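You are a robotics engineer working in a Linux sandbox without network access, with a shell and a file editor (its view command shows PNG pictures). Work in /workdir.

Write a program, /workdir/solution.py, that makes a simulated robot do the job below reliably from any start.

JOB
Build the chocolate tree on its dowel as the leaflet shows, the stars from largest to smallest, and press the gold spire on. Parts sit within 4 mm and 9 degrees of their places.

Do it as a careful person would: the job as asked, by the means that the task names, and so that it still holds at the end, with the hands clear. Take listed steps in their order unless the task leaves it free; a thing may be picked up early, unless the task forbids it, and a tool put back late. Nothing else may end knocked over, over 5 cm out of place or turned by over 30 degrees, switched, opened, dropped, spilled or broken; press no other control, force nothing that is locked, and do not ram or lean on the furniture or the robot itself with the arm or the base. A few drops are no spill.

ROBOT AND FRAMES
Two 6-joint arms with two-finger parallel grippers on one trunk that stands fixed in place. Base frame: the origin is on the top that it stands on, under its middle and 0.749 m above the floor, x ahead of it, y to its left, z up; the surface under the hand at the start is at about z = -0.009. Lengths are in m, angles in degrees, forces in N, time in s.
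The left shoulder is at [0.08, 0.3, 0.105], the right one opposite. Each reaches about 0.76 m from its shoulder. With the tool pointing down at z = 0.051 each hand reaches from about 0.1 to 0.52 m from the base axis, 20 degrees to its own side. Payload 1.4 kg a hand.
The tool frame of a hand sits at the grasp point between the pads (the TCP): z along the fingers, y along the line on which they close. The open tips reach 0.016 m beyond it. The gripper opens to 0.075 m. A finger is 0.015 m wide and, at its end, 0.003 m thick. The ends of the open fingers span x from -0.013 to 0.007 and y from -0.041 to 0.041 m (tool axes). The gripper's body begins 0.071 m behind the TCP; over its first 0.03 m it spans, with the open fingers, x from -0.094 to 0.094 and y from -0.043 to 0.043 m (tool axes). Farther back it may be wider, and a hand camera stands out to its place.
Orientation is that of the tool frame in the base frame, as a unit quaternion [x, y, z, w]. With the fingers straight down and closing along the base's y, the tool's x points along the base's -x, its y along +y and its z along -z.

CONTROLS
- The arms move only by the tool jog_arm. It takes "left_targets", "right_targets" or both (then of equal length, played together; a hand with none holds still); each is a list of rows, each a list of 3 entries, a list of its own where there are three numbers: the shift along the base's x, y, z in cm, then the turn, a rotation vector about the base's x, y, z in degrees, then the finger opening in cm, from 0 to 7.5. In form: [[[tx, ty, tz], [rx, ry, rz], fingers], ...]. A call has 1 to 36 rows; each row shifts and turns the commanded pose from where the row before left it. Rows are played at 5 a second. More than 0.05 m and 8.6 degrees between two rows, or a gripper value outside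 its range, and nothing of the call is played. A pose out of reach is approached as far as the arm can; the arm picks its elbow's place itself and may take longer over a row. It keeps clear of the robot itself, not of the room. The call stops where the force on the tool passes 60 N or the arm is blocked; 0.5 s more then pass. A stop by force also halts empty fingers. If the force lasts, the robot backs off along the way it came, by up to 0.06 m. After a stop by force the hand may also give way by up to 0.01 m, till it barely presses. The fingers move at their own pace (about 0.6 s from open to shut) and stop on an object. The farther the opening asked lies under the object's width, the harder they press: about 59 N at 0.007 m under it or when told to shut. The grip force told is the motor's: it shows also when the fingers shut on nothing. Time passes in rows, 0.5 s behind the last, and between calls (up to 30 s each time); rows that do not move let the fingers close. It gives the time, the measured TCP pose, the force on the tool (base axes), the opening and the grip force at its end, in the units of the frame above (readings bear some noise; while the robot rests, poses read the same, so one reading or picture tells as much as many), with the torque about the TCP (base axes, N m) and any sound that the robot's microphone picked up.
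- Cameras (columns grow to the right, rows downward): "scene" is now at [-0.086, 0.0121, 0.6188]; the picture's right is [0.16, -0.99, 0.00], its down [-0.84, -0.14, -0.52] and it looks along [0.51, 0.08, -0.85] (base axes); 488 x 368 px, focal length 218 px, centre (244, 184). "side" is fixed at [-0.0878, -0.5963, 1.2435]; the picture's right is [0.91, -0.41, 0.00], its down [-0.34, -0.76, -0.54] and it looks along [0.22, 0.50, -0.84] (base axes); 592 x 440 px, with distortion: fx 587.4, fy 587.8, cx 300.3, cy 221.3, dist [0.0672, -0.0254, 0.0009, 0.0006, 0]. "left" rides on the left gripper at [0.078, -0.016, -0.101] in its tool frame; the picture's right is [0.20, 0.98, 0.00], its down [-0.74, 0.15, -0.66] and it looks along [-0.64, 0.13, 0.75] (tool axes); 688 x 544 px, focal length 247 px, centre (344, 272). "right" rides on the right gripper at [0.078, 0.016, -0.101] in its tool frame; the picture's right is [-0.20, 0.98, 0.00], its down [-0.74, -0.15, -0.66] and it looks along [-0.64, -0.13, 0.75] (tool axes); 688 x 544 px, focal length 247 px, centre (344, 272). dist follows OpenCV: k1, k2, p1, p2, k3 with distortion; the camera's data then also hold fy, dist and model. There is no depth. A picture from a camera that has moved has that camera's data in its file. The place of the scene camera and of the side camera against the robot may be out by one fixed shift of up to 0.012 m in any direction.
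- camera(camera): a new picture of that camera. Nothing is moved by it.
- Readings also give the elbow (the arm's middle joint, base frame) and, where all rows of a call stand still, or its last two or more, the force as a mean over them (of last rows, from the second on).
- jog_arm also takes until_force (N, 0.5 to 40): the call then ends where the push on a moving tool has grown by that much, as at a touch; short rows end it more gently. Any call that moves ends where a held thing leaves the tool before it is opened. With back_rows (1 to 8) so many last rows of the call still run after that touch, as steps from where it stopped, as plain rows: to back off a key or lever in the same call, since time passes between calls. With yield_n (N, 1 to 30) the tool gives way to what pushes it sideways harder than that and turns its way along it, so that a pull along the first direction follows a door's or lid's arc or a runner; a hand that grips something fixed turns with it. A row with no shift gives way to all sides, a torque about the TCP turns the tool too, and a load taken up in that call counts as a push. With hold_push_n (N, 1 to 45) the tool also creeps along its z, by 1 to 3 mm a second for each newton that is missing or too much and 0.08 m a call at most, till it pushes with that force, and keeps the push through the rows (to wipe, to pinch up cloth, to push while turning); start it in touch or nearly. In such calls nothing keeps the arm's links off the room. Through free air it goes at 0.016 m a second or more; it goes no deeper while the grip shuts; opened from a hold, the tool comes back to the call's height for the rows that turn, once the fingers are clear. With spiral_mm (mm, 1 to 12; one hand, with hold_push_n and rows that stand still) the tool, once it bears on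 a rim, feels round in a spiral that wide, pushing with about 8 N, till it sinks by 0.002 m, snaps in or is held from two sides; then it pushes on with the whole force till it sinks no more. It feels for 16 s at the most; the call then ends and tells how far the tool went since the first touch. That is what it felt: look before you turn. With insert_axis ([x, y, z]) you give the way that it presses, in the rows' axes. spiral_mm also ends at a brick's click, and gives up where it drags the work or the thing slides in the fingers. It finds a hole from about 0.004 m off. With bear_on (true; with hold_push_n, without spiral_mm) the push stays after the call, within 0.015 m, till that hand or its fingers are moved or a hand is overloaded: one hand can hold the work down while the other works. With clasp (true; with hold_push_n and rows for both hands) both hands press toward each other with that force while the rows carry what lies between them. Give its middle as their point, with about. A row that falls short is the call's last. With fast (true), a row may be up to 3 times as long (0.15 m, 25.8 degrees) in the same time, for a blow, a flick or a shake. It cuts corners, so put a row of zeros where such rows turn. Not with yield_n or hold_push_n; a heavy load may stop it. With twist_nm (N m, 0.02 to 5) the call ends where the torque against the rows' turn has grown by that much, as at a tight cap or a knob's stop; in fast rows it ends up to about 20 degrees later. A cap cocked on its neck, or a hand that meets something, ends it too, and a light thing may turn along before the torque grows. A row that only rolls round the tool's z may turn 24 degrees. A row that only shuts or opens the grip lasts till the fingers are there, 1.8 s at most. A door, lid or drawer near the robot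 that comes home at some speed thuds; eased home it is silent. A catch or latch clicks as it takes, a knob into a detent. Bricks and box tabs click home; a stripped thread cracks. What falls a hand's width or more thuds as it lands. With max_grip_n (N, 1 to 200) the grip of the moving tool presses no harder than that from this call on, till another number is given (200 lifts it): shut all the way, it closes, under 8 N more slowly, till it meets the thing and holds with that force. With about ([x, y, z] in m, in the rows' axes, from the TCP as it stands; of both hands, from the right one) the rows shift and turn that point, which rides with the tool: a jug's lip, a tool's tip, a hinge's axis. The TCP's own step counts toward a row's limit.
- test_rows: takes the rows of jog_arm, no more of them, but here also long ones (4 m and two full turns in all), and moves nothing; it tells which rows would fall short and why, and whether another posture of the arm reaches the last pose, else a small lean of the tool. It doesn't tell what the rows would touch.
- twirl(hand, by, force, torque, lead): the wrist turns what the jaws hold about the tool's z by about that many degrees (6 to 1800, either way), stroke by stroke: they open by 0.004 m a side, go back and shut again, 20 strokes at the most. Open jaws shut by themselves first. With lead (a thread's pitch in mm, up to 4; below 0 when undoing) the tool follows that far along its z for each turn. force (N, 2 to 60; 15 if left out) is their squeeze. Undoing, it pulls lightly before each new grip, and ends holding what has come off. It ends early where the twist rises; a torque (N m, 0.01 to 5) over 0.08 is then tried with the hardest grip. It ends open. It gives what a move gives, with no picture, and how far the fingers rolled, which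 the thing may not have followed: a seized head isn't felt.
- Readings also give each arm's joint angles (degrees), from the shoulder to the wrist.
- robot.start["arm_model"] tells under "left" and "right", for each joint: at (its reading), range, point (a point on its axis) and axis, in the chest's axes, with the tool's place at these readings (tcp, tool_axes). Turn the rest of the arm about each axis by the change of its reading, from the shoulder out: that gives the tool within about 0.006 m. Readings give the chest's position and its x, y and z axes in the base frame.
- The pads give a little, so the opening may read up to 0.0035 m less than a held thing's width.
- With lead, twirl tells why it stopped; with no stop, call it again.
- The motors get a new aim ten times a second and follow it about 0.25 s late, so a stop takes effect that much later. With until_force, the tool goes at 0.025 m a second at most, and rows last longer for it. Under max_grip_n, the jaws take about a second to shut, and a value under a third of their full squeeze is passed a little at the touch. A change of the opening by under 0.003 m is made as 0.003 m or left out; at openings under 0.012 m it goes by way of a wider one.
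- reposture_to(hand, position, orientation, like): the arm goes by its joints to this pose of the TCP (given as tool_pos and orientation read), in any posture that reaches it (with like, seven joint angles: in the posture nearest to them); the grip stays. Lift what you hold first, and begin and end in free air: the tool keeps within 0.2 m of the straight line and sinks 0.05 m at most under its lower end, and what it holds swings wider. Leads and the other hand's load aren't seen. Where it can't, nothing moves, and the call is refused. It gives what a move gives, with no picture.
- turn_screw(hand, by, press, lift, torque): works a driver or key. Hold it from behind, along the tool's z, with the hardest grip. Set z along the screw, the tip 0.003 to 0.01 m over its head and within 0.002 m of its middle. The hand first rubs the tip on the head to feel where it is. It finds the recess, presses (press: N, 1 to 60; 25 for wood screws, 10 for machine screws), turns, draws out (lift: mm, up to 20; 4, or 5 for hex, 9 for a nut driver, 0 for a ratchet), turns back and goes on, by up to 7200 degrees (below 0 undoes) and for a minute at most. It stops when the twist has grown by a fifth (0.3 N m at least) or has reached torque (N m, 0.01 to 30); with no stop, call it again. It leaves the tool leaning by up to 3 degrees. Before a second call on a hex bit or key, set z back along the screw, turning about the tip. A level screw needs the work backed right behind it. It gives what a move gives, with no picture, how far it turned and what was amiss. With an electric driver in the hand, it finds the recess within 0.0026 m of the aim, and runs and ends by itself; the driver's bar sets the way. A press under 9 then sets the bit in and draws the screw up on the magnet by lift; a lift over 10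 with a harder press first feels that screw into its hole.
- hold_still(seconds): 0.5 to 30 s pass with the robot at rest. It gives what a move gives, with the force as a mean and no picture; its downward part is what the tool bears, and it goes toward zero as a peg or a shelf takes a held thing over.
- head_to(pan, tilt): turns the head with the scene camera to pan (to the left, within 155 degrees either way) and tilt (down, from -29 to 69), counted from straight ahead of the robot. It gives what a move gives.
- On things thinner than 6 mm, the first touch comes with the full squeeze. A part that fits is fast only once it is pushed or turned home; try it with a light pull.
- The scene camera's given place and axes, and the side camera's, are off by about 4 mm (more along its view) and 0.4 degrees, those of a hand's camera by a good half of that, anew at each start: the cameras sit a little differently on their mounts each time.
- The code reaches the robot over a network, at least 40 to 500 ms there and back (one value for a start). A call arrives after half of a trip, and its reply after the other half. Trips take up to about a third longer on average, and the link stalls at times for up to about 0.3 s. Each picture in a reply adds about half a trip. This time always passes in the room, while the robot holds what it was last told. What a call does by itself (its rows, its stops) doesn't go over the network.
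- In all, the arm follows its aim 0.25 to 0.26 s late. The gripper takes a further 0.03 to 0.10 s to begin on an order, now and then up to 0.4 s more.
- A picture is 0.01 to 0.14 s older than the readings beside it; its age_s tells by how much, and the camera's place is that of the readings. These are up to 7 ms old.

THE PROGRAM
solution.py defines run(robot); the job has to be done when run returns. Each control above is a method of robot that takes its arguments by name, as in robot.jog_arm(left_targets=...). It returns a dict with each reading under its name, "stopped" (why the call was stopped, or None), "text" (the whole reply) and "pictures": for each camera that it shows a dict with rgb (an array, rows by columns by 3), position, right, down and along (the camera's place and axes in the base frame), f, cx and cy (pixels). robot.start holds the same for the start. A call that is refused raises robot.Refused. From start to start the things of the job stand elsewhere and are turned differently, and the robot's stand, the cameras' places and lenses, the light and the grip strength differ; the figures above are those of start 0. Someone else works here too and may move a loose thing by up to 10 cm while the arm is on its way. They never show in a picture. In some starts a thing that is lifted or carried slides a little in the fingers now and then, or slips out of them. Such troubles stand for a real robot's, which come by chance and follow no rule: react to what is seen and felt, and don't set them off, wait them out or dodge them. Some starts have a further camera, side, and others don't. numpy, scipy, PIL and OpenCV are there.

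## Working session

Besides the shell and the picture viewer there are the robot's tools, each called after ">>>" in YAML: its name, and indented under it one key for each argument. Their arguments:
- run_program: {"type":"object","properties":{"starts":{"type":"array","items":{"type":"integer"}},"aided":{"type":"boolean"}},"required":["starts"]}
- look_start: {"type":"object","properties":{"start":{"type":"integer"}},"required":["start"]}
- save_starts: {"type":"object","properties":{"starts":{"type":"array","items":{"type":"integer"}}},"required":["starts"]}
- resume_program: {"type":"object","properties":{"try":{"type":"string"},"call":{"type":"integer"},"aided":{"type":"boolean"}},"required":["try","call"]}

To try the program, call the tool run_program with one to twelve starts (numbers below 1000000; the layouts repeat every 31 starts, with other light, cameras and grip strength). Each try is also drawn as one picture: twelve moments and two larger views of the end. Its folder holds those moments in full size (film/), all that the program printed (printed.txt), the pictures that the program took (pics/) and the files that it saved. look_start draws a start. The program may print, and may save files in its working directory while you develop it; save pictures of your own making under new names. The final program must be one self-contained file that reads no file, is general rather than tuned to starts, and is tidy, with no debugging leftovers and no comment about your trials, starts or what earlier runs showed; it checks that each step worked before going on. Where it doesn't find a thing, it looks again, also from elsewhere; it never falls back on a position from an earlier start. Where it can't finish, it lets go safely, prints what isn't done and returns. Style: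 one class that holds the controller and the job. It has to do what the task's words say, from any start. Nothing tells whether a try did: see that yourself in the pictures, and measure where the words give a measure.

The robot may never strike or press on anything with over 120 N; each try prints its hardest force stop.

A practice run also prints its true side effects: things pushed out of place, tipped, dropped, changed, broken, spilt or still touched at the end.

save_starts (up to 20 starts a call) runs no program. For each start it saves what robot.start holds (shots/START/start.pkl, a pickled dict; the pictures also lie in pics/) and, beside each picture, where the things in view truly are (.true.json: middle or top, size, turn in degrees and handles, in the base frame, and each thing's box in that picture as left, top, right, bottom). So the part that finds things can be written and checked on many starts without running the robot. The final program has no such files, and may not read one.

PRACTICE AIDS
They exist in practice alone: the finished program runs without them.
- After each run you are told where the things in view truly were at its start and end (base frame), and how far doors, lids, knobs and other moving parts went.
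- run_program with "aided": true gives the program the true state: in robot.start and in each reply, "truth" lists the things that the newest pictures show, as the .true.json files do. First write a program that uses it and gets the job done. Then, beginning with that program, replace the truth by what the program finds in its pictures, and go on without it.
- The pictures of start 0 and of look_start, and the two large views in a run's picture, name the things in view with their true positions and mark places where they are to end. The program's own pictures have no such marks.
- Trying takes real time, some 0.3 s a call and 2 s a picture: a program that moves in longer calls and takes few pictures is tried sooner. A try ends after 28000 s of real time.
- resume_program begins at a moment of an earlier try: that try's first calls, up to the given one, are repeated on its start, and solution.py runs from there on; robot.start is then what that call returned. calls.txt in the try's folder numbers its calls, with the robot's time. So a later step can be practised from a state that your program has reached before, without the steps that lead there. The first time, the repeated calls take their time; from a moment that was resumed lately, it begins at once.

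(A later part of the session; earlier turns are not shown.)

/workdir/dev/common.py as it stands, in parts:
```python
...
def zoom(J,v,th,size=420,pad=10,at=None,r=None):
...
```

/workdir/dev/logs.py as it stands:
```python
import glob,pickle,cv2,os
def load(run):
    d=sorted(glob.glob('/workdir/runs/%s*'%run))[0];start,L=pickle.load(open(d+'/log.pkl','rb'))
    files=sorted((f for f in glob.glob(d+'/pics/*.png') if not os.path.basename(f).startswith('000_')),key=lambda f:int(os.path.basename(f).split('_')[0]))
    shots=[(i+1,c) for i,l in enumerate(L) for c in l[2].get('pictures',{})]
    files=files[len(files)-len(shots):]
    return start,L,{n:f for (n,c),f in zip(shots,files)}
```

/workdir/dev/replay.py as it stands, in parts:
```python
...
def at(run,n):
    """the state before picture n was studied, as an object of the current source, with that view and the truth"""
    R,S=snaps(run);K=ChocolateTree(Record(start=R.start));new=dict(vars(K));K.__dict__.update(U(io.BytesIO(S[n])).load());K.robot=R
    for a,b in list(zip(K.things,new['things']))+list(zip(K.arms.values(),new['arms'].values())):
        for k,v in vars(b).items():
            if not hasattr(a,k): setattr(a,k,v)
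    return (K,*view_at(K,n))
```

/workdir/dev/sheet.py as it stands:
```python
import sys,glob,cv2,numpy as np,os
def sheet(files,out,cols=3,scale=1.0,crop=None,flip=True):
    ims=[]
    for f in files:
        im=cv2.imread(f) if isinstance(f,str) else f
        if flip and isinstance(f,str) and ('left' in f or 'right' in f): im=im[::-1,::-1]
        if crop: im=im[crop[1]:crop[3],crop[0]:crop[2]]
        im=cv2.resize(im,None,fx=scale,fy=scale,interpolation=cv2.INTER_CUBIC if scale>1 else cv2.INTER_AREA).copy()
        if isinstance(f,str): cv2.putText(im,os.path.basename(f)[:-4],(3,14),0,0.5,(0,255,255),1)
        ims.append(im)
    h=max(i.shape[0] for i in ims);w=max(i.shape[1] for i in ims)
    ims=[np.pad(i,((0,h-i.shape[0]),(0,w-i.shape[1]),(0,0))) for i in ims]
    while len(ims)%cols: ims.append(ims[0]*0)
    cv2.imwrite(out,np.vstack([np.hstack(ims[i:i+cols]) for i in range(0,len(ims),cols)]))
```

View /workdir/runs/067_start252/film.png

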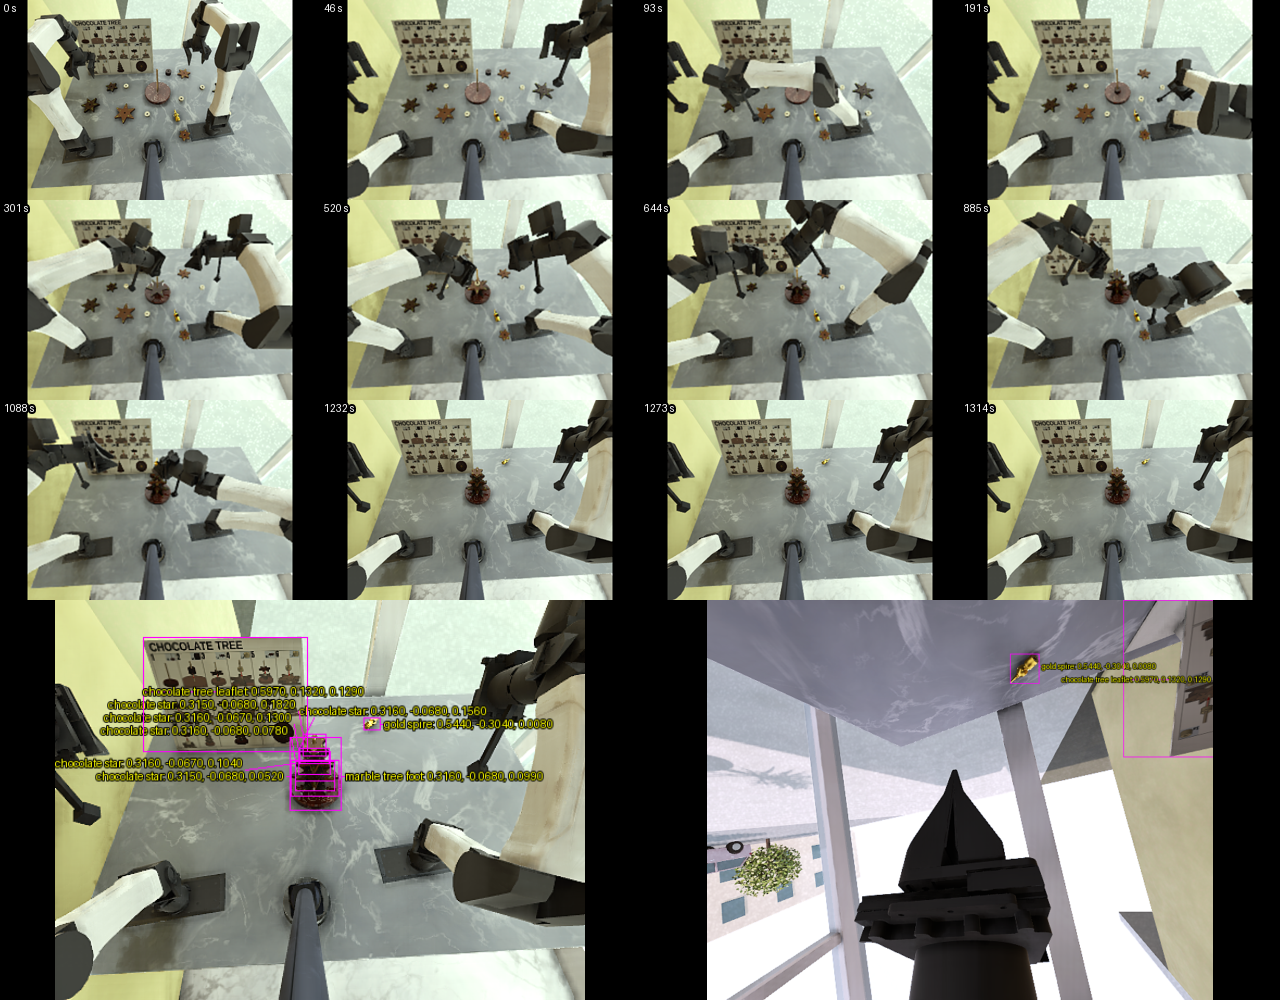

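```bash
cd /workdir; cat dev/common.py | head -80; cat dev/replay.py; cat dev/tail.py | head -70; ls runs/067_start252/pics | grep png | tail -42 | tr '\n' ' '
```

```text
import sys,pickle,json,glob,time,types,os
sys.path[:0]=['/workdir/dev']
import numpy as np,cv2
np.set_printoptions(precision=3,suppress=True,linewidth=200)
def source(): return ''.join(open(f).read() for f in sorted(glob.glob('/workdir/src/*.py')))
open('/tmp/prog.py','w').write(source());sys.path.insert(0,'/tmp')
import prog
from prog import *
from sheet import sheet
def tname(t):
    n=t['name']
    if 'star' in n: return 'star %d'%(1+int(np.argmin([abs(s[0]*2e-3-t['size'][0]) for s in STARS.values()])))
    return n.split()[-1]
def alltruth(st):
    Tt={}
    for f in glob.glob(f'/workdir/shots/{st%31}/pics/*.true.json'):
        for t in json.load(open(f))['things']: Tt[(t['name'],tuple(t['centre']))]=t
    return list(Tt.values())
def true_rest(t):
    n=tname(t);c=np.array([*t['centre'][:2],0]);y=t['yaw']*DEG
    if n=='leaflet': return frame(c,turn(UP*y))@frame((0,-.0965,0))
    return lying(n,c,y+np.pi*(n=='spire'),n=='spire')
def overlay(J,view,things=None,z=1,box=None):
    im=((np.clip(view.image[:,:,2::-1]/255.,0,1))**.8*255).astype('u1');h,w=im.shape[:2];box=box or (0,0,w,h)
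    im=cv2.resize(im[box[1]:box[3],box[0]:box[2]],None,fx=z,fy=z,interpolation=cv2.INTER_CUBIC)
    for t in things or J.known():
        o=trace(view,t.shape,inverse(J.eye(view,J.state))@J.pose(t),J.occlusion(view,J.state,t))
        for u in (o.uv-box[:2]+.5)*z-.5: cv2.circle(im,tuple(int(round(a)) for a in u),1 if z>1.5 else 0,(0,255,0) if id(t) in view.fits else (0,0,255),-1)
    return im[::-1,::-1].copy() if view.arm else im
def errors(J,tr):
    o=[]
    for th in J.known():
        if th.holder is not J.table or th is J.leaflet: continue
        M=J.pose(th);c=middle(th.name,M);C=[t for t in tr if tname(t)==th.name];t=min(C,key=lambda t:norm(c-t['centre']))
        o.append((th.name,(c-t['centre'])*1e3))
    return o
def restored(start,run='007_start8'):
    J=ChocolateTree(Record(start=start));J.state,J.cov,L=pickle.load(open(f'/workdir/dev/{run}.state','rb'))
    for t,(k,r,s) in zip(J.things,L): t.holder=J.table if k else None;t.rest=r;t.sightings=s
    for a in J.arms.values(): J.fade(a.drift,0)
    return J
def zoom(J,v,th,size=420,pad=10,at=None,r=None):
    C=inverse(J.eye(v,J.state))@J.pose(th);uv=trace(v,th.shape,C).uv
    c=(uv.min(0)+uv.max(0))/2 if at is None else pixels(v,apply(C,np.array([at],float)))[0];r=r or (uv.max(0)-uv.min(0)).max()/2+pad
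    z=size/2/r*(-1 if v.arm else 1);A=np.array([[z,0,size/2-z*c[0]],[0,z,size/2-z*c[1]]])
    im=cv2.warpAffine(((np.clip(v.image[:,:,2::-1]/255.,0,1))**.8*255).astype('u1'),A,(size,size),flags=cv2.INTER_CUBIC)
    o=trace(v,th.shape,C,J.occlusion(v,J.state,th),1.5)
    for p,w in zip(o.uv@A[:,:2].T+A[:,2],o.outward): cv2.circle(im,tuple(int(round(a)) for a in p),1,((0,255,0) if w else (255,200,0)) if id(th) in v.fits else (0,0,255),-1)
    return im
"""Replays a run with its own source up to a call; gives the live object."""
import sys;sys.path.insert(0,'/workdir/dev')
from common import *
from logs import load
class Stop(BaseException): pass
class Replay:
    class Refused(Exception): pass
    def __init__(s,run,upto): s.start,s.L,s.F=load(run);s.i=0;s.upto=upto
    def reply(s,n):
        r=dict(s.L[n-1][2]);r['pictures']={c:{**p,'rgb':cv2.imread(s.F[n])[:,:,::-1].copy()} for c,p in r.get('pictures',{}).items()};return r
    def __getattr__(s,name):
        def call(**k):
            if s.i+1>=s.upto or s.i>=len(s.L): raise Stop
            s.i+=1;assert s.L[s.i-1][0]==name,(s.i,name,s.L[s.i-1][0])
            if 'refused' in s.L[s.i-1][2]: raise s.Refused(s.L[s.i-1][2]['refused'])
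            return s.reply(s.i)
        return call
def replay(run,upto,hook=None):
    """state just before call number upto, as an object of the CURRENT source"""
    d=sorted(glob.glob('/workdir/runs/%s*'%run))[0];f=f'/tmp/rp_{os.path.basename(d)}_{upto}.pkl';R=Replay(run,upto)
    if not os.path.exists(f) or hook:
        m=types.ModuleType('old');exec(compile(open(d+'/solution.py').read(),d+'/solution.py','exec'),m.__dict__);m.print=lambda *a:0
        J=m.Dev(m.Spy(R))
        if hook: hook(J,m)
        try: J.run()
        except Stop: pass
        pickle.dump({k:v for k,v in vars(J).items() if k!='robot' and not callable(v)},open(f,'wb'))
    K=ChocolateTree(Record(start=R.start));K.__dict__.update(pickle.load(open(f,'rb')));K.robot=R
    for t in K.things: t.shape=SHAPES[t.name]
    return K
def view_at(K,n):
    r=K.robot.reply(n);c=list(r['pictures'])[0];return K.view_of(r['pictures'][c],K.arms.get(c)),r.get('truth')
import io,functools
class U(pickle.Unpickler):
    def persistent_load(s,n): return SHAPES[n]
@functools.lru_cache(2)
def snaps(run):
    d=sorted(glob.glob('/workdir/runs/%s*'%run))[0];R=Replay(run,10**9)
    if not os.path.exists(d+'/snap.pkl'):
        m=types.ModuleType('old');exec(compile(open(d+'/solution.py').read(),d+'/solution.py','exec'),m.__dict__);m.print=lambda *a:0
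        J=m.Dev(m.Spy(R));S={};vo=J.view_of
        class P(pickle.Pickler):
            def persistent_id(s,o): return next((n for n,v in m.SHAPES.items() if v is o),None) if type(o) is Record else None
        def view_of(p,a):
            b=io.BytesIO();P(b).dump({k:v for k,v in vars(J).items() if k not in('robot','reply') and not callable(v)});S[R.i]=b.getvalue();return vo(p,a)
        J.view_of=view_of
        try: J.run()
        except (Stop,Exception): pass
        pickle.dump(S,open(d+'/snap.pkl','wb'))
    return R,pickle.load(open(d+'/snap.pkl','rb'))
def at(run,n):
    """the state before picture n was studied, as an object of the current source, with that view and the truth"""
    R,S=snaps(run);K=ChocolateTree(Record(start=R.start));new=dict(vars(K));K.__dict__.update(U(io.BytesIO(S[n])).load());K.robot=R
    for a,b in list(zip(K.things,new['things']))+list(zip(K.arms.values(),new['arms'].values())):
        for k,v in vars(b).items():
            if not hasattr(a,k): setattr(a,k,v)
    return (K,*view_at(K,n))


# ======================================================== development only
import pickle as _pk, traceback as _tb, time as _time
np.set_printoptions(precision=1, suppress=True, linewidth=200)


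class Spy:
    def __init__(s, r):
        s.r, s.start, s.Refused, s.log, s.truth = r, r.start, getattr(r, 'Refused', Exception), [], r.start.get('truth')
        s.n = 0

    def __getattr__(s, name):
        def call(**k):
            s.n += 1
            try:
                r = getattr(s.r, name)(**k)
            except s.Refused as e:
                s.log.append((name, k, {'refused': str(e)})); raise
            s.log.append((name, k, {**r, 'pictures': {c: {a: b for a, b in p.items() if a != 'rgb'} for c, p in r.get('pictures', {}).items()}}))
            if name == 'camera': s.truth = r.get('truth')
            t = r['text']
            if r.get('stopped') or 'heard' in t: say('   !', s.n, r.get('stopped'), [l for l in t.split('\n') if 'heard' in l])
            return r
        return call


_LOG = []
def say(*a): _LOG.append(' '.join(map(str, a)))


def _tname(t):
    n = t['name']
    return 'star %d' % (1 + int(np.argmin([abs(s[0] * 2e-3 - t['size'][0]) for s in STARS.values()]))) if 'star' in n else n.split()[-1]


import io as _io, zlib as _zl
_SNAP = {}
class _P(_pk.Pickler):
    def persistent_id(s, o): return next((n for n, v in SHAPES.items() if v is o), None) if type(o) is Record else None


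class Dev(ChocolateTree):
    def view_of(s, picture, arm):
        b = _io.BytesIO(); _P(b).dump({k: v for k, v in vars(s).items() if k not in ('robot', 'reply', 'spots', 'prospect', 'stand', 'plates') and not callable(v)}); _SNAP[s.robot.n] = b.getvalue()
        return super().view_of(picture, arm)

    def tr(s, th):
        c = middle(th.name, s.pose(th)); C = [t for t in s.robot.truth or [] if _tname(t) == th.name]
        return min(C, key=lambda t: norm(c - t['centre'])) if C else None

    def look(s, arm):
        v = super().look(arm); who = sys._getframe(1).f_code.co_name
        k = 1
        while who in ('confirm_tree', '<listcomp>'): k += 1; who = sys._getframe(k).f_code.co_name
        o = ['  look', s.robot.n, arm.name[0], who, 'fits', len(v.fits), 'known', len(s.known())]
        for th in [a.load for a in s.arms.values() if a.load] + [s.foot] * (who in ('thread', 'leave_on_dowel', 'press') or any(a.load for a in s.arms.values())) + s.stack[-1:] * (who in ('leave_on_dowel', 'press')) + [t for t in [s.target] if t and t.holder is s.table]:
            f = v.fits.get(id(th)); o += ['|', th.name, 'q%.2f n%d' % (f.quality, len(f.outline.uv)) if f else 'MISS']
            t = s.tr(th)
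            if t: o += [(middle(th.name, s.pose(th)) - t['centre']) * 1e3, 'tilt%d' % t['tilt']] + (['yaw%.0f' % wrap(yaw_of(s.pose(th)) / DEG - t['yaw'], 60)] if th.name in STARS else [])
        for a in s.arms.values():
            if a.load and who in ('set_on', 'draw_on', 'entered'):
                o += ['| off', s.offset(a.load) * 1e3]; t, f = s.tr(a.load), s.tr(s.foot)
                if t and f: o += ['true', (np.subtract(t['centre'], f['centre']) - UP * (a.load.shape.height / 2 + .103)) * 1e3]
        say(*o); return v
    target = None

    def plan(s, part):
        s.target = part; w = super().plan(part)
        if w is None: return say('PRINT nudge', s.robot.n, part.name)
781_right.png 786_left.png 787_right.png 794_left.png 805_right.png 807_right.png 816_right.png 820_right.png 823_right.png 831_right.png 832_left.png 839_right.png 840_left.png 846_right.png 857_left.png 860_left.png 891_left.png 894_left.png 897_left.png 904_left.png 905_right.png 912_left.png 913_right.png 920_left.png 921_right.png 927_left.png 938_right.png 941_right.png 954_right.png 957_right.png 960_right.png 962_right.png 963_left.png 969_right.png 970_left.png 973_right.png 974_left.png 981_right.png 984_right.png 987_right.png 990_right.png 995_left.png 
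```

```bash
cd /workdir; cat > /tmp/a.py <<'E'
import sys;sys.path.insert(0,'/workdir/dev')
from replay import *
ims=[]
for n in [915,916,918,919,926,929,932,935,940,946,948]:
    K,v,_=at('067_start252',n)
    sp=[t for t in K.things if t.name=='spire'][0]
    if sp.holder is None: continue
    im=zoom(K,v,sp,400,25);cv2.putText(im,str(n),(5,20),0,.7,(255,0,255),2);ims.append(im)
while len(ims)%4: ims.append(ims[0]*0)
cv2.imwrite('/workdir/v/a252.png',np.vstack([np.hstack(ims[i:i+4]) for i in range(0,len(ims),4)]))
E
python /tmp/a.py
```

```text
(no output)
```

View /workdir/v/a252.png

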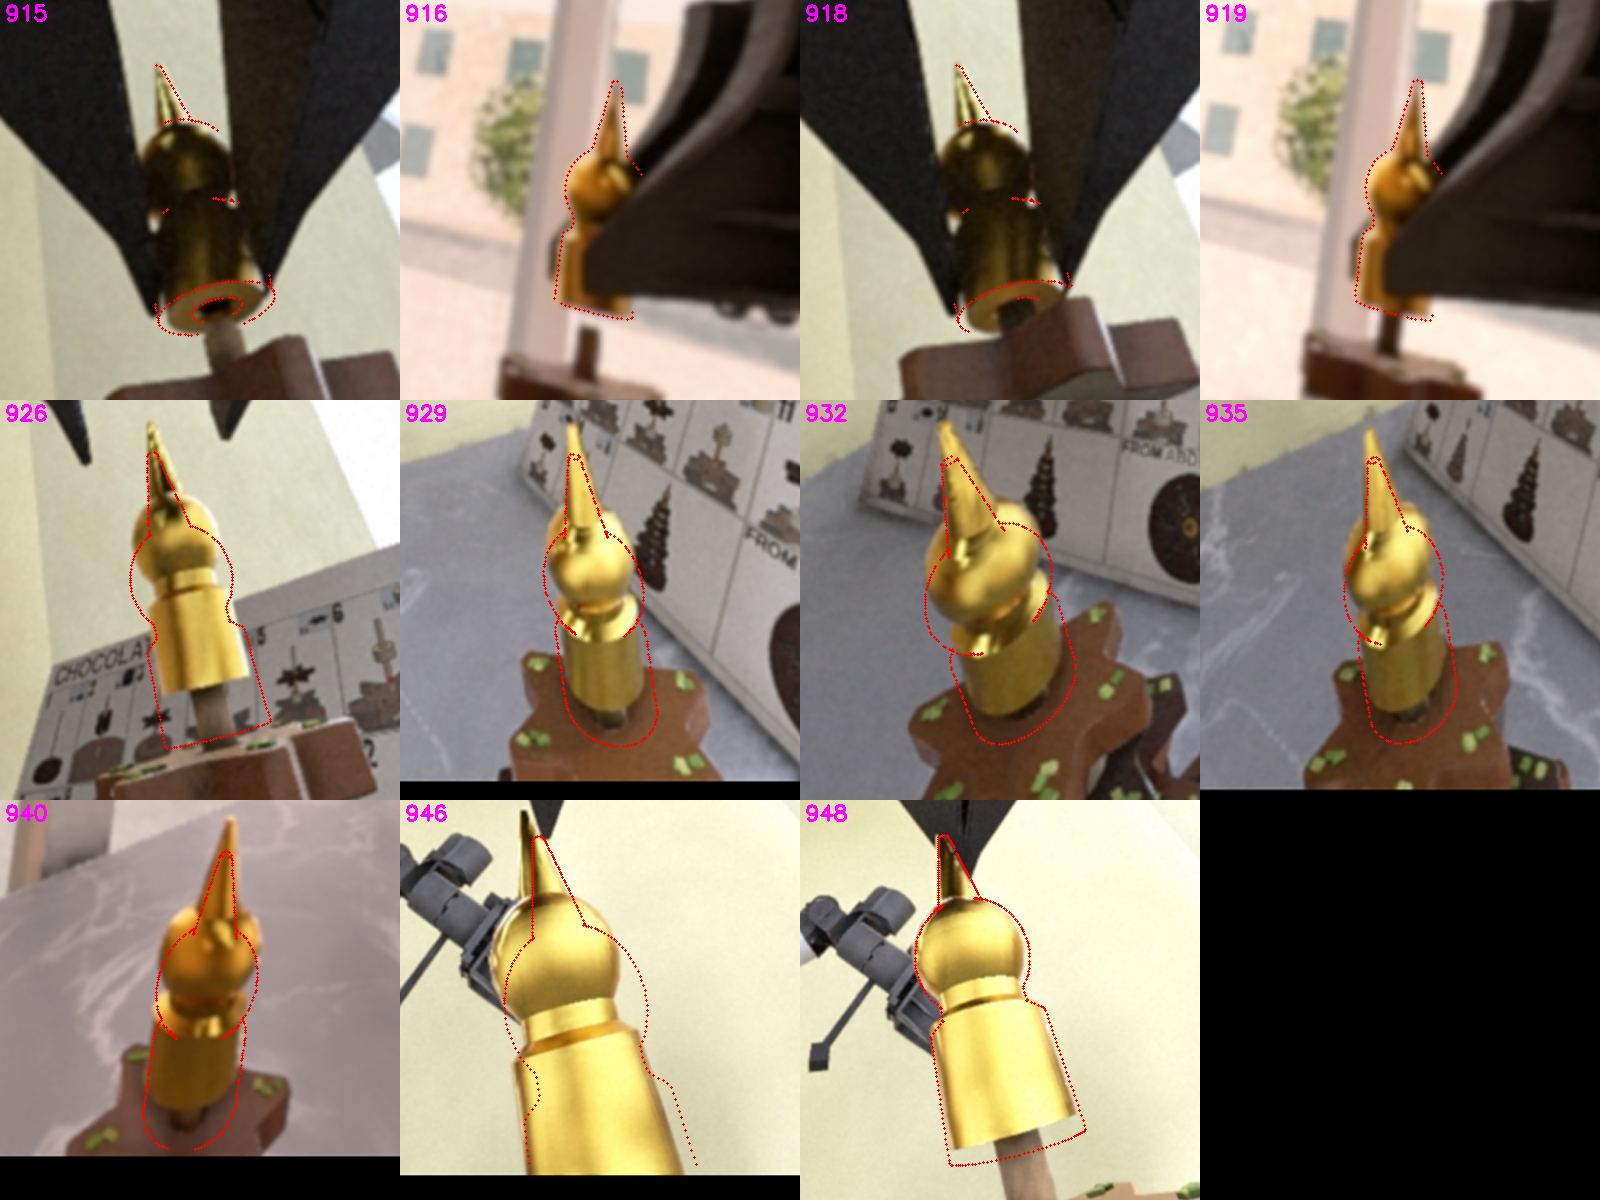

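```bash
cd /workdir; for d in runs/0*; do [ -f $d/dev.txt ] && awk -v d=$d '/PLAN/{f=($4=="spire")} f&&/grasp/{printf "%s %s %s %s | ", substr(d,6), $3,$4,$5}' $d/dev.txt; done | fold -w 220; echo; ls -d runs/*134*; head -c 1500 dev/y1.py; echo ----; head -c 1500 dev/y2.py; echo; cat dev/gl.py
```

```text
014_start3 True 17.8 25.8 | 016_start16 True 22.4 6.1 | 016_start3 True 23.4 7.2 | 016_start8 True 23.2 7.2 | 017_start16 True 23.3 7.7 | 017_start25 True 24.0 5.7 | 017_start3 True 22.8 6.4 | 018_start1 True 21.6 6.5 | 
018_start1 True 21.8 6.8 | 018_start2 True 22.8 10.9 | 018_start2 True 22.8 7.9 | 018_start5 True 23.0 7.3 | 018_start5 True 23.0 9.8 | 018_start6 True 21.7 8.6 | 018_start6 True 23.4 8.4 | 020_start0 True 23.1 7.4 | 020
_start0 True 22.7 9.7 | 020_start12 True 22.2 9.1 | 020_start13 True 23.6 6.6 | 020_start14 True 24.3 11.0 | 020_start15 True 24.9 8.5 | 020_start17 True 22.9 10.7 | 020_start7 True 22.8 7.1 | 020_start7 True 24.5 8.8 | 
031_start10 True 22.9 11.0 | 031_start10 True 23.0 10.7 | 031_start16 True 23.5 9.0 | 031_start18 True 22.7 10.1 | 031_start18 True 24.6 5.3 | 031_start20 True 23.1 6.4 | 031_start21 True 22.7 10.6 | 031_start21 True 22.
7 10.3 | 031_start22 True 23.3 7.4 | 031_start23 True 23.1 9.3 | 031_start23 True 24.8 10.7 | 031_start24 True 23.0 9.7 | 031_start25 True 23.7 10.2 | 031_start26 True 22.7 6.2 | 031_start26 True 23.8 6.7 | 031_start9 Tr
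ue 22.8 11.7 | 031_start9 True 24.6 4.8 | 032_start19 True 24.7 10.1 | 032_start27 True 22.8 8.7 | 032_start27 True 23.8 6.1 | 032_start28 True 23.2 7.3 | 032_start28 True 23.0 8.1 | 032_start30 True 27.4 8.0 | 032_start
30 True 23.2 9.7 | 032_start30 True 22.5 10.2 | 032_start32 True 23.0 7.7 | 032_start32 True 22.6 10.2 | 032_start32 True 22.6 9.8 | 032_start33 True 22.8 8.9 | 032_start33 True 23.6 9.7 | 032_start34 True 22.7 10.8 | 03
2_start35 True 23.4 8.0 | 032_start36 True 32.6 4.7 | 032_start36 True 23.1 7.7 | 032_start36 True 24.5 8.0 | 032_start37 True 22.7 7.1 | 032_start37 True 23.7 10.5 | 033_start31 True 22.4 11.6 | 033_start31 True 22.4 10
.2 | 033_start38 True 23.4 6.4 | 033_start38 True 23.8 11.3 | 033_start39 True 23.4 7.1 | 033_start42 True 22.8 10.0 | 033_start43 True 22.4 6.1 | 033_start44 True 24.1 5.3 | 033_start45 True 24.2 9.0 | 033_start46 True 
24.2 7.7 | 033_start48 True 23.0 11.6 | 033_start9 True 22.5 10.3 | 033_start9 True 22.5 11.0 | 037_start128 True 24.5 5.7 | 037_start133 True 22.6 10.7 | 037_start133 True 23.2 12.2 | 037_start134 True 18.2 6.2 | 037_st
art134 True 18.8 5.6 | 037_start145 True 22.7 6.5 | 037_start145 True 22.7 7.0 | 037_start147 True 23.1 10.9 | 037_start147 True 24.9 11.2 | 037_start152 True 23.2 8.9 | 037_start152 True 23.6 8.5 | 037_start153 True 24.
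4 8.1 | 037_start184 True 25.1 5.8 | 037_start41 True 22.9 10.8 | 037_start41 True 23.3 10.0 | 037_start47 True 23.8 8.9 | 037_start49 True 23.2 5.3 | 037_start49 True 25.0 4.7 | 037_start50 True 24.2 8.1 | 049_start209 
True 22.7 7.4 | 049_start209 True 23.7 11.7 | 049_start214 True 23.1 10.4 | 049_start214 True 24.3 6.7 | 049_start215 True 24.9 8.1 | 049_start218 True 22.8 9.7 | 049_start218 True 23.3 9.7 | 049_start219 True 22.8 8.5 |
 049_start219 True 23.2 8.4 | 049_start221 True 23.8 12.8 | 049_start221 True 22.8 10.9 | 049_start222 True 23.0 10.3 | 049_start222 True 23.8 7.3 | 049_start223 True 22.9 6.5 | 049_start223 True 22.4 9.4 | 049_start224 
True 23.1 9.8 | 049_start224 True 24.6 10.4 | 049_start225 True 23.8 6.0 | 061_start220 True 23.0 7.3 | 062_start231 True 24.4 8.3 | 062_start232 True 24.6 10.3 | 062_start232 True 24.4 9.6 | 062_start233 True 24.4 6.4 |
 062_start234 True 23.0 10.2 | 062_start235 True 23.0 7.6 | 062_start235 True 24.8 9.2 | 062_start236 True 24.6 5.4 | 062_start237 True 22.5 7.9 | 062_start238 True 22.9 11.5 | 062_start238 True 24.0 5.8 | 062_start239 T
rue 23.8 7.9 | 062_start240 True 22.0 7.0 | 062_start240 True 22.4 9.1 | 062_start241 True 24.3 5.9 | 064_start230 True 23.6 5.5 | 067_start242 True 23.6 8.7 | 067_start243 True 22.7 10.2 | 067_start243 True 23.8 5.8 | 0
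67_start244 True 23.1 11.3 | 067_start244 True 24.4 9.0 | 067_start245 True 22.7 8.1 | 067_start245 True 24.2 7.5 | 067_start246 True 24.6 4.6 | 067_start247 True 27.3 7.0 | 067_start247 True 23.8 5.2 | 067_start248 True
 22.7 7.1 | 067_start248 True 24.5 9.9 | 067_start249 True 23.0 6.3 | 067_start249 True 22.7 9.2 | 067_start250 True 23.0 8.8 | 067_start250 True 22.4 11.0 | 067_start251 True 23.0 11.2 | 067_start252 True 20.5 6.3 | 067
_start253 True 23.2 8.2 | 067_start253 True 23.0 6.1 | 
runs/037_start134
runs/038_start134
runs/039_start134
runs/040_start134
runs/045_start134
runs/048_start134
_gp=grip_pose
def grip_pose(name,pose,floor,heading,tilt):
    t=_gp(name,pose,floor,heading,tilt); return moved(t,DEEP*MM*ahead_of(t)-1.5*MM*UP)
def _run(s):
    global DEEP
    part=s.parts[1];arm=s.arms['right'];s.target=part
    def rep():
        s.robot.camera(camera='right');t=s.tr(part)
        if not t: return 'none'
        T=s.tool(arm);d=np.array(t['centre'])+[-.016,.015,-.001]-apply(T,np.array([[6.3,0,14.8]])*MM)[0]
        return '%.1f/%.1f r%.1f t%d'%(arm.gap*1e3,s.reply['right_gripper_force'],norm(d)*1e3,t['tilt'])
    for DEEP,tilt in ((4,35),(4,25),(6,35),(2,35),(4,48)):
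        o=[DEEP,tilt]
        try:
            way=Record(arm=arm,heading=285*DEG,tilt=tilt*DEG,opening=.075,hover=HOVER)
            s.take(part,way);o+=[rep()];tool=s.tool(arm)
            arc=levelling_arc(tool,.114)
            for p in arc[-2:1:-1]: s.glide(arm,moved(p,-.7*((p-tool)[:3,3]*[1,1,0])))
            o+=[rep()];p=moved(s.tool(arm),.04*UP);s.glide(arm,p);o+=[rep()]
            for i in range(2):
                s.glide(arm,moved(p,[.05,.1,.05])@frame(axes=turn(vec(0,-.3,.1))),.03);s.glide(arm,p,.03);o+=[rep()]
            for p in arc[2:]: s.glide(arm,moved(p,.004*UP-.3*((p-tool)[:3,3]*[1,1,0])))
            o+=[rep()];part.misses=2
            s.attempt(s.lay,arm,tool)
        finally: print(o)
Dev.run=_run
----
Dev.done=lambda s: len(s.stack)>=8 or s.robot.n>500

import sys;sys.path.insert(0,'/workdir/dev')
from replay import *
st,L,F=load(sys.argv[1]);h=sys.argv[2]
for n,(nm,k,r) in enumerate(L,1):
    if int(sys.argv[3])<=n<=int(sys.argv[4]) and nm=='jog_arm' and h+'_targets' in k: print(n,len(k[h+'_targets']),k[h+'_targets'][0][2],{a:round(b,1) for a,b in k.items() if 'targets' not in a},r[h+'_finger_gap'],r[h+'_gripper_force'],r['clock'],r[h+'_tool_pos'],r[h+'_contact_force'],(r['stopped'] or '')[:80])
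```

```bash
cd /workdir; python dev/gl.py 067_start252 right 889 901; grep -n -A3 "def fingers" src/*.py; sed -n '/def fingers/,/^    def [a-eg-z]/p' src/c_move.py; grep -E "grasp|tight|PLAN" runs/067_start252/dev.txt | cut -c1-60 | tr '\n' ';'
```

```text
889 1 3.58 {} 0.0372 0.0 1055.3 [0.1351, -0.1406, 0.0425] [1.9, 1.4, 1.1] 
890 1 3.58 {} 0.0372 0.1 1056.2 [0.1352, -0.1411, 0.0426] [0.1, 3.0, 0.2] 
891 1 3.58 {} 0.0372 0.0 1057.0 [0.1359, -0.1415, 0.0425] [-2.2, -1.6, -0.5] 
892 7 3.58 {} 0.0372 0.0 1059.0 [0.1349, -0.1424, 0.0158] [-0.1, 0.5, 1.0] 
893 1 3.58 {} 0.0372 0.1 1059.8 [0.1352, -0.1414, 0.0148] [-1.3, -2.2, 0.2] 
894 2 0 {'max_grip_n': 8} 0.0205 6.5 1061.7 [0.1359, -0.141, 0.0145] [0.9, 1.2, -0.4] 
895 2 0 {} 0.0205 6.3 1062.7 [0.1359, -0.1411, 0.0145] [-0.7, 0.2, -0.5] 
899 7 0 {} 0.0205 6.1 1065.1 [0.1369, -0.1403, 0.0638] [0.8, -0.8, -2.5] 
src/c_move.py:223:    def fingers(self, arm, opening, **options):
src/c_move.py-224-        arm.opening = min(opening, MAX_GAP)
src/c_move.py-225-        self.drive(arm, [arm.aim] * 2, **options)
src/c_move.py-226-
    def fingers(self, arm, opening, **options):
        arm.opening = min(opening, MAX_GAP)
        self.drive(arm, [arm.aim] * 2, **options)

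    def park(self, arm):
PLAN 58 t102 trunk right h30 a50 cost 2.5  [ 47.  -14.1];  grasp 70 True 36.5 8.8;PLAN 116 t167 star 1 right h296 a35 cost 0.1  [ 28.9 -44.5];  grasp 128 True 69.5 8.0;  tight 142 68.8 22.4 25;PLAN 186 t248 ring left h300 a45 cost 0.7  [ 26.6 -18.2];  grasp 202 True 26.6 7.7;PLAN 251 t324 star 2 right h81 a35 cost 0.1  [21.9 13.8];  grasp 270 True 61.6 9.0;  tight 284 61.2 22.0 25;PLAN 300 t378 star 2 left h267 a35 cost 0.2  [23.6  9.5];  grasp 312 True 61.9 5.9;  tight 326 61.2 22.7 25;PLAN 375 t467 ring left h285 a40 cost 0.1  [19.6  1.9];  grasp 385 True 26.6 8.4;PLAN 429 t530 star 3 left h57 a35 cost 0.3  [29.4 33. ];  grasp 438 True 53.6 7.3;  tight 452 52.8 22.2 25;PLAN 498 t613 ring right h30 a35 cost 0.1  [39.8 13.1];  grasp 509 True 26.6 5.8;PLAN 550 t676 star 4 right h360 a35 cost 0.1  [ 45.1 -24.2];  grasp 563 True 46.7 5.2;  tight 577 46.0 22.8 25;PLAN 616 t750 ring right h345 a35 cost 0.1  [ 32.8 -32.6];  grasp 629 True 27.0 9.9;PLAN 679 t817 star 5 left h342 a35 cost 0.0  [40.5 22. ];  grasp 690 True 39.1 7.2;  tight 704 38.8 22.6 25;PLAN 751 t895 ring right h225 a30 cost 1.2  [ 14.4 -41.3];  grasp 760 True 26.2 12.3;PLAN 802 t957 star 6 left h249 a30 cost 0.2  [  6.1 -15.3];  grasp 819 True 32.7 7.2;  tight 833 31.9 21.8 25;PLAN 881 t1046 spire right h4 a-5 cost 0.2  [ 13.4 -13.5];  grasp 895 True 20.5 6.3;
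```

```bash
cd /workdir; for r in 038 039 040 045 048; do echo "== $r"; awk '/^Dev.__init__=_new/{f=1;next} f' runs/${r}_start134/solution.py | cut -c1-220 | head -30; cut -c1-600 runs/${r}_start134/printed.txt | head -14; done
```

```text
== 038
2 1212.1 0.0231 1.3 0.0231 1.5
3 1214.7 0.0195 4.5 0.0195 4.9
3.5 1216.9 0.0195 5.1 0.0195 5.2
4 1219.0 0.0195 4.4 0.0195 4.9
4.5 1221.2 0.0195 4.6 0.0195 5.4
5 1223.4 0.0195 5.0 0.0195 5.1
5.5 1225.5 0.0195 4.2 0.0195 5.1
6 1227.7 0.0195 4.8 0.0195 4.7
6.5 1229.8 0.0195 4.9 0.0195 4.8
7 1232.0 0.0195 5.0 0.0195 4.7
7.5 1234.2 0.0195 4.9 0.0195 5.0
8 1236.3 0.0195 5.2 0.0195 4.5
9 1238.5 0.0188 5.6 0.0188 5.8
10 1240.6 0.0178 6.1 0.0178 6.0
== 039
1 1212.1 (0.0231, 1.3) (0.0231, 1.5) (0.0231, 1.4)
1.5 1217.2 (0.0228, 2.8) (0.0228, 3.3) (0.0224, 1.7)
2 1222.3 (0.0224, 3.4) (0.0224, 3.4) (0.0224, 3.4)
2.5 1227.4 (0.0215, 4.4) (0.0211, 4.0) (0.0211, 4.4)
== 040
2.5 1211.7 (0.0257, 0.0) (0.0257, 0.0) (0.0257, 0.0) (0.029, 0.0)
2.4 1216.7 (0.0231, 0.8) (0.0231, 0.2) (0.0231, 0.8) (0.029, 0.1)
2.35 1221.4 (0.0234, 0.5) (0.0234, 1.3) (0.0234, 0.9) (0.0294, 0.1)
2.3 1226.1 (0.0228, 1.8) (0.0228, 1.9) (0.0228, 1.6) (0.0287, 0.2)
2.25 1230.7 (0.0211, 4.1) (0.0211, 4.1) (0.0211, 4.7) (0.029, 0.0)
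2.2 1235.4 (0.0231, 0.1) (0.0231, 0.1) (0.0231, 0.1) (0.029, 0.1)
2.15 1240.1 (0.0201, 5.0) (0.0201, 4.6) (0.0201, 5.3) (0.029, 0.1)
2.1 1245.0 (0.0221, 0.0) (0.0221, 0.0) (0.0221, 0.0) (0.029, 0.0)
2.05 1250.3 (0.0221, 0.1) (0.0221, 0.1) (0.0221, 0.1) (0.029, 0.1)
== 045
23.1/1.3 | 22.0: 21.8/3.5 | 21.6: 22.4/2.7 | 21.1: 21.8/3.3 | 20.7: 21.8/4.1 | 20.2: 21.5/4.2 | 19.8: 21.5/4.2 | 19.3: 21.1/3.9 | 18.9: 18.2/1.4 | 18.4: 17.2/2.9 | 18.0: 17.8/2.6 | 17.5: 15.8/1.5 | 17.1: 15.2/3.4 | 16.6: 20.1/8.2 | 16.2: 19.1/2.8 | 15.7: 15.8/2.5 | 15.3: 15.8/4.3 | 14.8: 15.5/2.4 | 14.4: 14.5/3.3 | 13.9: 16.8/0.9 | 13.5: 15.2/2.3 | 13.0: 15.5/1.6 | 12.6: 15.8/0.8 | 12.1: 15.2/3.3 | 11.7: 15.2/4.6 | 11.2: 15.2/4.3 | 10.8: 14.5/3.9 | 10.3: 14.9/2.3 | 9.9: 14.2/4.2 | 9.4: 14.5/1.9 | 9.0: 14.2/3.5 | 8.5: 13.9/4.3 | 8.1: 13.5/4.0 | 7.6: 12.9/3.9 | 7.2: 13.2/1.5 | 6.7: 13.5/0.5 | 6.
== 048
36.0/0.1 22.4/3.3 22.4/3.3
35.6/0.0 22.1/2.9 22.1/3.7
36.3/0.0 20.8/4.3 20.8/4.0
35.6/0.1 21.8/0.1 21.8/0.3
35.6/0.0 21.8/0.1 21.8/0.1
36.0/0.0 21.8/0.1 21.8/0.1
37.0/0.0 21.8/0.1 21.8/0.1
38.0/0.1 21.8/0.1 21.8/0.0
38.0/0.0 21.8/0.3 21.8/0.1
38.9/0.0 21.8/0.0 21.8/0.0
35.0/0.2 21.8/0.0 21.8/0.1
34.0/0.0 21.8/0.1 21.8/0.0
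33.0/0.0 21.8/0.0 21.8/0.0
70.3/0.1 22.1/0.1 22.1/0.1
```

```bash
cd /workdir; ls -d runs/04[0-8]*; for r in runs/04[123467]_* runs/048*; do echo "== $r"; grep -v '^_ST=' $r/solution.py | tail -16 | cut -c1-240; echo "--"; cut -c1-400 $r/printed.txt | head -14; done
```

```text
runs/040_start134
runs/041_start50
runs/042_start50
runs/043_start50
runs/044_start50
runs/045_start134
runs/046_start50
runs/047_start50
runs/048_start134
== runs/041_start50
def run(robot):
    Z=[0,0,0]
    h=min(('left','right'),key=lambda h:robot.start[h+'_tool_pos'][2])
    def go(o,**k):
        r=robot.jog_arm(**{h+'_targets':[[Z,Z,o]]*2},**k); return '%.1f/%.1f'%(r[h+'_finger_gap']*1e3,r[h+'_gripper_force'])
    for f in (1,2,2.5,3,4,6):
        o=[]
        for k in range(7):
            o.append(go(0,max_grip_n=f)+' '+go(0)); go(3.8+0.07*k)
        print(f,' | '.join(o))
    for k in range(5):
        print('staged',go(0,max_grip_n=2),go(0,max_grip_n=3),go(0,max_grip_n=5),go(0,max_grip_n=8),go(0,max_grip_n=9),go(0,max_grip_n=10)); go(3.8+0.07*k)
    for k in range(5):
        print('staged',go(0,max_grip_n=2),go(0,max_grip_n=8),go(0)); go(3.8+0.07*k)
--
1 27.3/1.2 27.3/1.2 | 27.1/3.5 27.1/3.4 | 27.3/1.6 27.3/1.3 | 26.8/3.9 26.8/4.2 | 27.3/1.6 27.3/1.7 | 26.8/3.7 26.8/3.6 | 27.3/1.8 27.3/1.5
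2 24.0/2.9 24.0/3.7 | 24.0/4.6 24.0/5.0 | 24.2/1.4 24.2/1.8 | 23.1/4.4 23.1/4.3 | 23.1/5.3 23.1/5.0 | 23.1/5.5 23.1/5.1 | 23.3/1.7 23.3/1.9
2.5 22.7/4.2 22.7/3.9 | 22.9/1.4 22.9/1.3 | 22.2/5.2 22.2/4.9 | 21.8/5.1 21.8/5.0 | 22.0/2.0 22.0/1.7 | 21.1/5.3 21.1/5.1 | 21.1/4.6 21.1/5.5
3 20.9/4.9 20.9/5.0 | 20.9/5.4 20.9/5.8 | 21.3/2.1 21.3/1.7 | 20.7/5.8 20.7/5.9 | 20.7/5.1 20.7/4.8 | 20.7/5.4 20.7/5.5 | 20.9/1.8 20.9/2.1
4 20.7/4.7 20.7/3.8 | 20.2/6.1 20.2/6.0 | 20.2/6.4 20.2/6.0 | 20.0/5.0 20.0/5.5 | 19.8/5.7 19.8/5.5 | 19.8/6.2 19.8/5.5 | 19.6/5.4 19.6/5.5
6 19.4/6.0 19.4/6.6 | 19.1/9.9 19.1/10.1 | 19.4/6.8 19.4/6.7 | 19.6/5.6 19.6/5.9 | 18.9/4.9 18.9/5.4 | 18.7/9.3 18.7/9.1 | 18.9/6.0 18.9/7.1
staged 18.9/5.9 18.9/5.6 18.9/5.7 18.9/5.7 18.9/5.6 18.7/9.9
staged 18.7/6.4 18.7/6.4 18.7/6.0 18.7/6.0 18.7/6.1 18.7/6.4
staged 18.7/6.6 18.7/5.9 18.7/5.8 18.7/5.9 18.7/5.9 18.7/5.9
staged 18.7/5.8 18.7/5.7 18.7/5.5 18.7/5.6 18.7/6.1 18.5/10.3
staged 18.5/6.5 18.5/6.0 18.5/6.7 18.5/6.1 18.5/6.2 18.5/5.9
staged 18.5/5.7 18.5/6.3 18.5/6.6
staged 18.5/5.9 18.5/5.7 18.5/6.1
staged 18.5/5.5 18.5/4.8 18.5/5.3
== runs/042_start50
def run(robot):
    Z=[0,0,0]
    h=min(('left','right'),key=lambda h:robot.start[h+'_tool_pos'][2])
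    def go(o,**k):
        r=robot.jog_arm(**{h+'_targets':[[Z,Z,o]]*2},**k); return '%.1f/%.1f'%(r[h+'_finger_gap']*1e3,r[h+'_gripper_force'])
    for f in (8,8):
        o=[]
        for k in range(7):
            o.append(go(0,max_grip_n=f)+' '+go(0)); go(3.8+0.07*k)
        print(f,' | '.join(o))
--
8 26.0/8.2 26.0/8.7 | 26.2/6.5 26.2/6.0 | 25.7/8.8 25.7/8.6 | 26.0/6.1 26.0/6.2 | 26.0/5.2 26.0/4.5 | 25.3/8.9 25.3/9.6 | 25.3/9.6 25.3/9.7
8 24.2/5.8 24.2/5.3 | 23.8/9.6 23.8/9.6 | 23.8/11.4 23.8/11.0 | 23.8/10.1 23.8/10.4 | 23.5/11.4 23.5/11.9 | 23.8/7.2 23.8/6.9 | 24.0/6.0 24.0/6.0
== runs/043_start50
def run(robot):
    Z=[0,0,0]
    h=min(('left','right'),key=lambda h:robot.start[h+'_tool_pos'][2])
    def go(o,**k):
        r=robot.jog_arm(**{h+'_targets':[[Z,Z,o]]*2},**k); return '%.1f/%.1f'%(r[h+'_finger_gap']*1e3,r[h+'_gripper_force'])
    go(4.0,max_grip_n=200)
    for c in (3.1,2.8,2.75,2.7,2.65,2.6):
        o=[]
        for k in range(5):
            o.append(go(c)+' '+go(c)); go(c+0.4+0.17*k)
        print(c,' | '.join(o))
    print('staged',go(2.6),go(0,max_grip_n=6),go(0,max_grip_n=7),go(0,max_grip_n=8),go(0,max_grip_n=9),go(0,max_grip_n=10),go(0,max_grip_n=11),go(0,max_grip_n=12),go(4))
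--
3.1 31.0/0.0 31.0/0.0 | 31.0/0.0 31.0/0.1 | 31.0/0.1 31.0/0.1 | 31.0/0.1 31.0/0.0 | 31.0/0.0 31.0/0.0
2.8 27.9/0.0 27.9/0.2 | 27.9/0.0 27.9/0.0 | 27.9/0.0 27.9/0.0 | 27.9/0.0 27.9/0.1 | 27.9/0.1 27.9/0.1
2.75 27.9/0.0 27.9/0.0 | 27.9/0.0 27.9/0.1 | 27.9/0.1 27.9/0.1 | 27.9/0.0 27.9/0.1 | 27.9/0.1 27.9/0.0
2.7 27.3/1.4 27.3/1.6 | 27.5/1.1 27.5/1.7 | 26.0/8.8 26.0/8.0 | 27.1/0.4 27.1/0.3 | 27.1/0.5 27.1/0.4
2.65 26.6/2.7 26.6/2.9 | 26.8/1.0 26.8/1.5 | 25.5/9.2 25.5/9.3 | 26.6/0.3 26.6/0.7 | 26.6/0.3 26.6/0.1
2.6 26.2/2.9 26.2/2.9 | 25.7/0.3 25.7/0.1 | 25.7/0.0 25.7/0.0 | 25.7/0.0 25.7/0.1 | 25.7/0.1 25.7/0.0
staged 25.7/0.0 21.6/4.7 21.6/5.7 21.6/5.5 21.6/4.6 21.1/9.7 21.1/9.5 21.1/9.1 40.3/0.1
== runs/044_start50
def run(robot):
    Z=[0,0,0]
    h=min(('left','right'),key=lambda h:robot.start[h+'_tool_pos'][2])
    S={}
    def go(o,**k):
        t=S.get('t',0)
        r=robot.jog_arm(**{h+'_targets':[[Z,Z,o]]*2},**k); S['g']=r[h+'_finger_gap']*100; S['t']=r['clock']; return '%.1f/%.1f'%(r[h+'_finger_gap']*1e3,r[h+'_gripper_force'])
    o=[go(0,max_grip_n=1)]
    for k in range(40):
        d=2.2-0.045*k
        go(S['g']+d); o.append('%.1f: '%(d*10)+go(0))
    print(' | '.join(o))
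    go(4)
--
27.3/1.2 | 22.0: 25.3/3.7 | 21.6: 25.7/1.1 | 21.1: 26.0/1.4 | 20.7: 24.4/2.6 | 20.2: 24.2/4.5 | 19.8: 24.2/5.5 | 19.3: 23.5/4.2 | 18.9: 22.9/4.6 | 18.4: 22.2/4.9 | 18.0: 22.7/1.2 | 17.5: 22.9/0.5 | 17.1: 22.4/3.3 | 16.6: 22.2/4.8 | 16.2: 21.8/4.8 | 15.7: 21.3/5.0 | 15.3: 21.8/1.9 | 14.8: 22.0/1.2 | 14.4: 21.1/5.4 | 13.9: 21.1/5.1 | 13.5: 21.6/2.0 | 13.0: 20.9/5.7 | 12.6: 20.5/5.1 | 12.1: 20.9/1.3 
== runs/046_start50
def run(robot):
    Z=[0,0,0]
    h=min(('left','right'),key=lambda h:robot.start[h+'_tool_pos'][2])
    def go(o,**k):
        r=robot.jog_arm(**{h+'_targets':[[Z,Z,o]]*2},**k); return '%.1f/%.1f'%(r[h+'_finger_gap']*1e3,r[h+'_gripper_force'])
    for o in (4,4.1,4.2,3.7,7.5,3.5,4.4):
        print(go(o),go(2.7,max_grip_n=200))
    for c in (2.62,2.62,2.6,2.6,2.6,2.6,2.63,2.65,2.6,2.6):
        print(c,go(4),go(c,max_grip_n=200),go(0,max_grip_n=8),go(0))
    print(go(4),go(2.7,max_grip_n=200),go(4))
--
40.0/0.1 27.3/1.5
41.4/0.0 27.5/0.8
42.5/0.0 26.0/8.2
37.0/0.0 27.1/0.0
75.0/0.1 27.1/0.5
35.2/0.1 27.1/0.0
44.0/0.0 27.1/0.0
2.62 40.0/0.0 26.6/2.7 25.3/5.2 25.3/4.7
2.62 40.5/0.0 26.4/0.0 24.9/5.0 24.9/4.8
2.6 39.8/0.0 26.0/0.0 23.5/4.8 23.5/5.2
2.6 39.6/0.0 25.5/0.1 23.3/9.6 23.3/9.4
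2.6 40.3/0.1 26.4/0.1 23.3/6.9 23.3/7.1
2.6 40.5/0.1 26.4/0.0 23.5/6.1 23.5/5.7
2.63 39.6/0.1 26.4/0.1 23.5/5.6 23.5/5.6
== runs/047_start50
def run(robot):
    Z=[0,0,0]
    h=min(('left','right'),key=lambda h:robot.start[h+'_tool_pos'][2])
    w=2.8 if h=='left' else 2.38
    def go(o,**k):
        r=robot.jog_arm(**{h+'_targets':[[Z,Z,o]]*2},**k); return '%.1f/%.1f'%(r[h+'_finger_gap']*1e3,r[h+'_gripper_force'])
    for o in (1.2,1.2,1.2,1.2,1.2,1.2,1.3,1.4,1.45,1.5,1.1,1.0,.9,4.7,1.2,1.2):
        print(go(w+o),go(w-.2,max_grip_n=200),go(w-.2))
    go(4)
--
40.0/0.1 25.7/0.6 26.0/0.0
39.8/0.0 26.0/0.1 26.0/0.0
39.8/0.1 26.0/0.1 26.0/0.1
39.8/0.0 26.0/0.0 26.0/0.0
39.8/0.1 26.0/0.1 26.0/0.1
39.8/0.1 26.0/0.1 26.0/0.2
40.9/0.0 26.0/0.1 26.0/0.1
41.8/0.0 26.0/0.1 26.0/0.0
42.9/0.0 26.0/0.0 26.0/0.0
42.9/0.1 26.0/0.0 26.0/0.0
38.9/0.0 26.0/0.1 26.0/0.0
37.8/0.0 26.0/0.1 26.0/0.0
37.0/0.1 26.0/0.0 26.0/0.1
75.0/0.0 25.7/0.0 25.7/0.1
== runs/048_start134
def run(robot):
    Z=[0,0,0]
    h=min(('left','right'),key=lambda h:robot.start[h+'_tool_pos'][2])
    w=2.8 if h=='left' else 2.38
    def go(o,**k):
        r=robot.jog_arm(**{h+'_targets':[[Z,Z,o]]*2},**k); return '%.1f/%.1f'%(r[h+'_finger_gap']*1e3,r[h+'_gripper_force'])
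    for o in (1.2,1.2,1.2,1.2,1.2,1.2,1.3,1.4,1.45,1.5,1.1,1.0,.9,4.7,1.2,1.2):
        print(go(w+o),go(w-.2,max_grip_n=200),go(w-.2))
    go(4)
--
36.0/0.1 22.4/3.3 22.4/3.3
35.6/0.0 22.1/2.9 22.1/3.7
36.3/0.0 20.8/4.3 20.8/4.0
35.6/0.1 21.8/0.1 21.8/0.3
35.6/0.0 21.8/0.1 21.8/0.1
36.0/0.0 21.8/0.1 21.8/0.1
37.0/0.0 21.8/0.1 21.8/0.1
38.0/0.1 21.8/0.1 21.8/0.0
38.0/0.0 21.8/0.3 21.8/0.1
38.9/0.0 21.8/0.0 21.8/0.0
35.0/0.2 21.8/0.0 21.8/0.1
34.0/0.0 21.8/0.1 21.8/0.0
33.0/0.0 21.8/0.0 21.8/0.0
70.3/0.1 22.1/0.1 22.1/0.1
```

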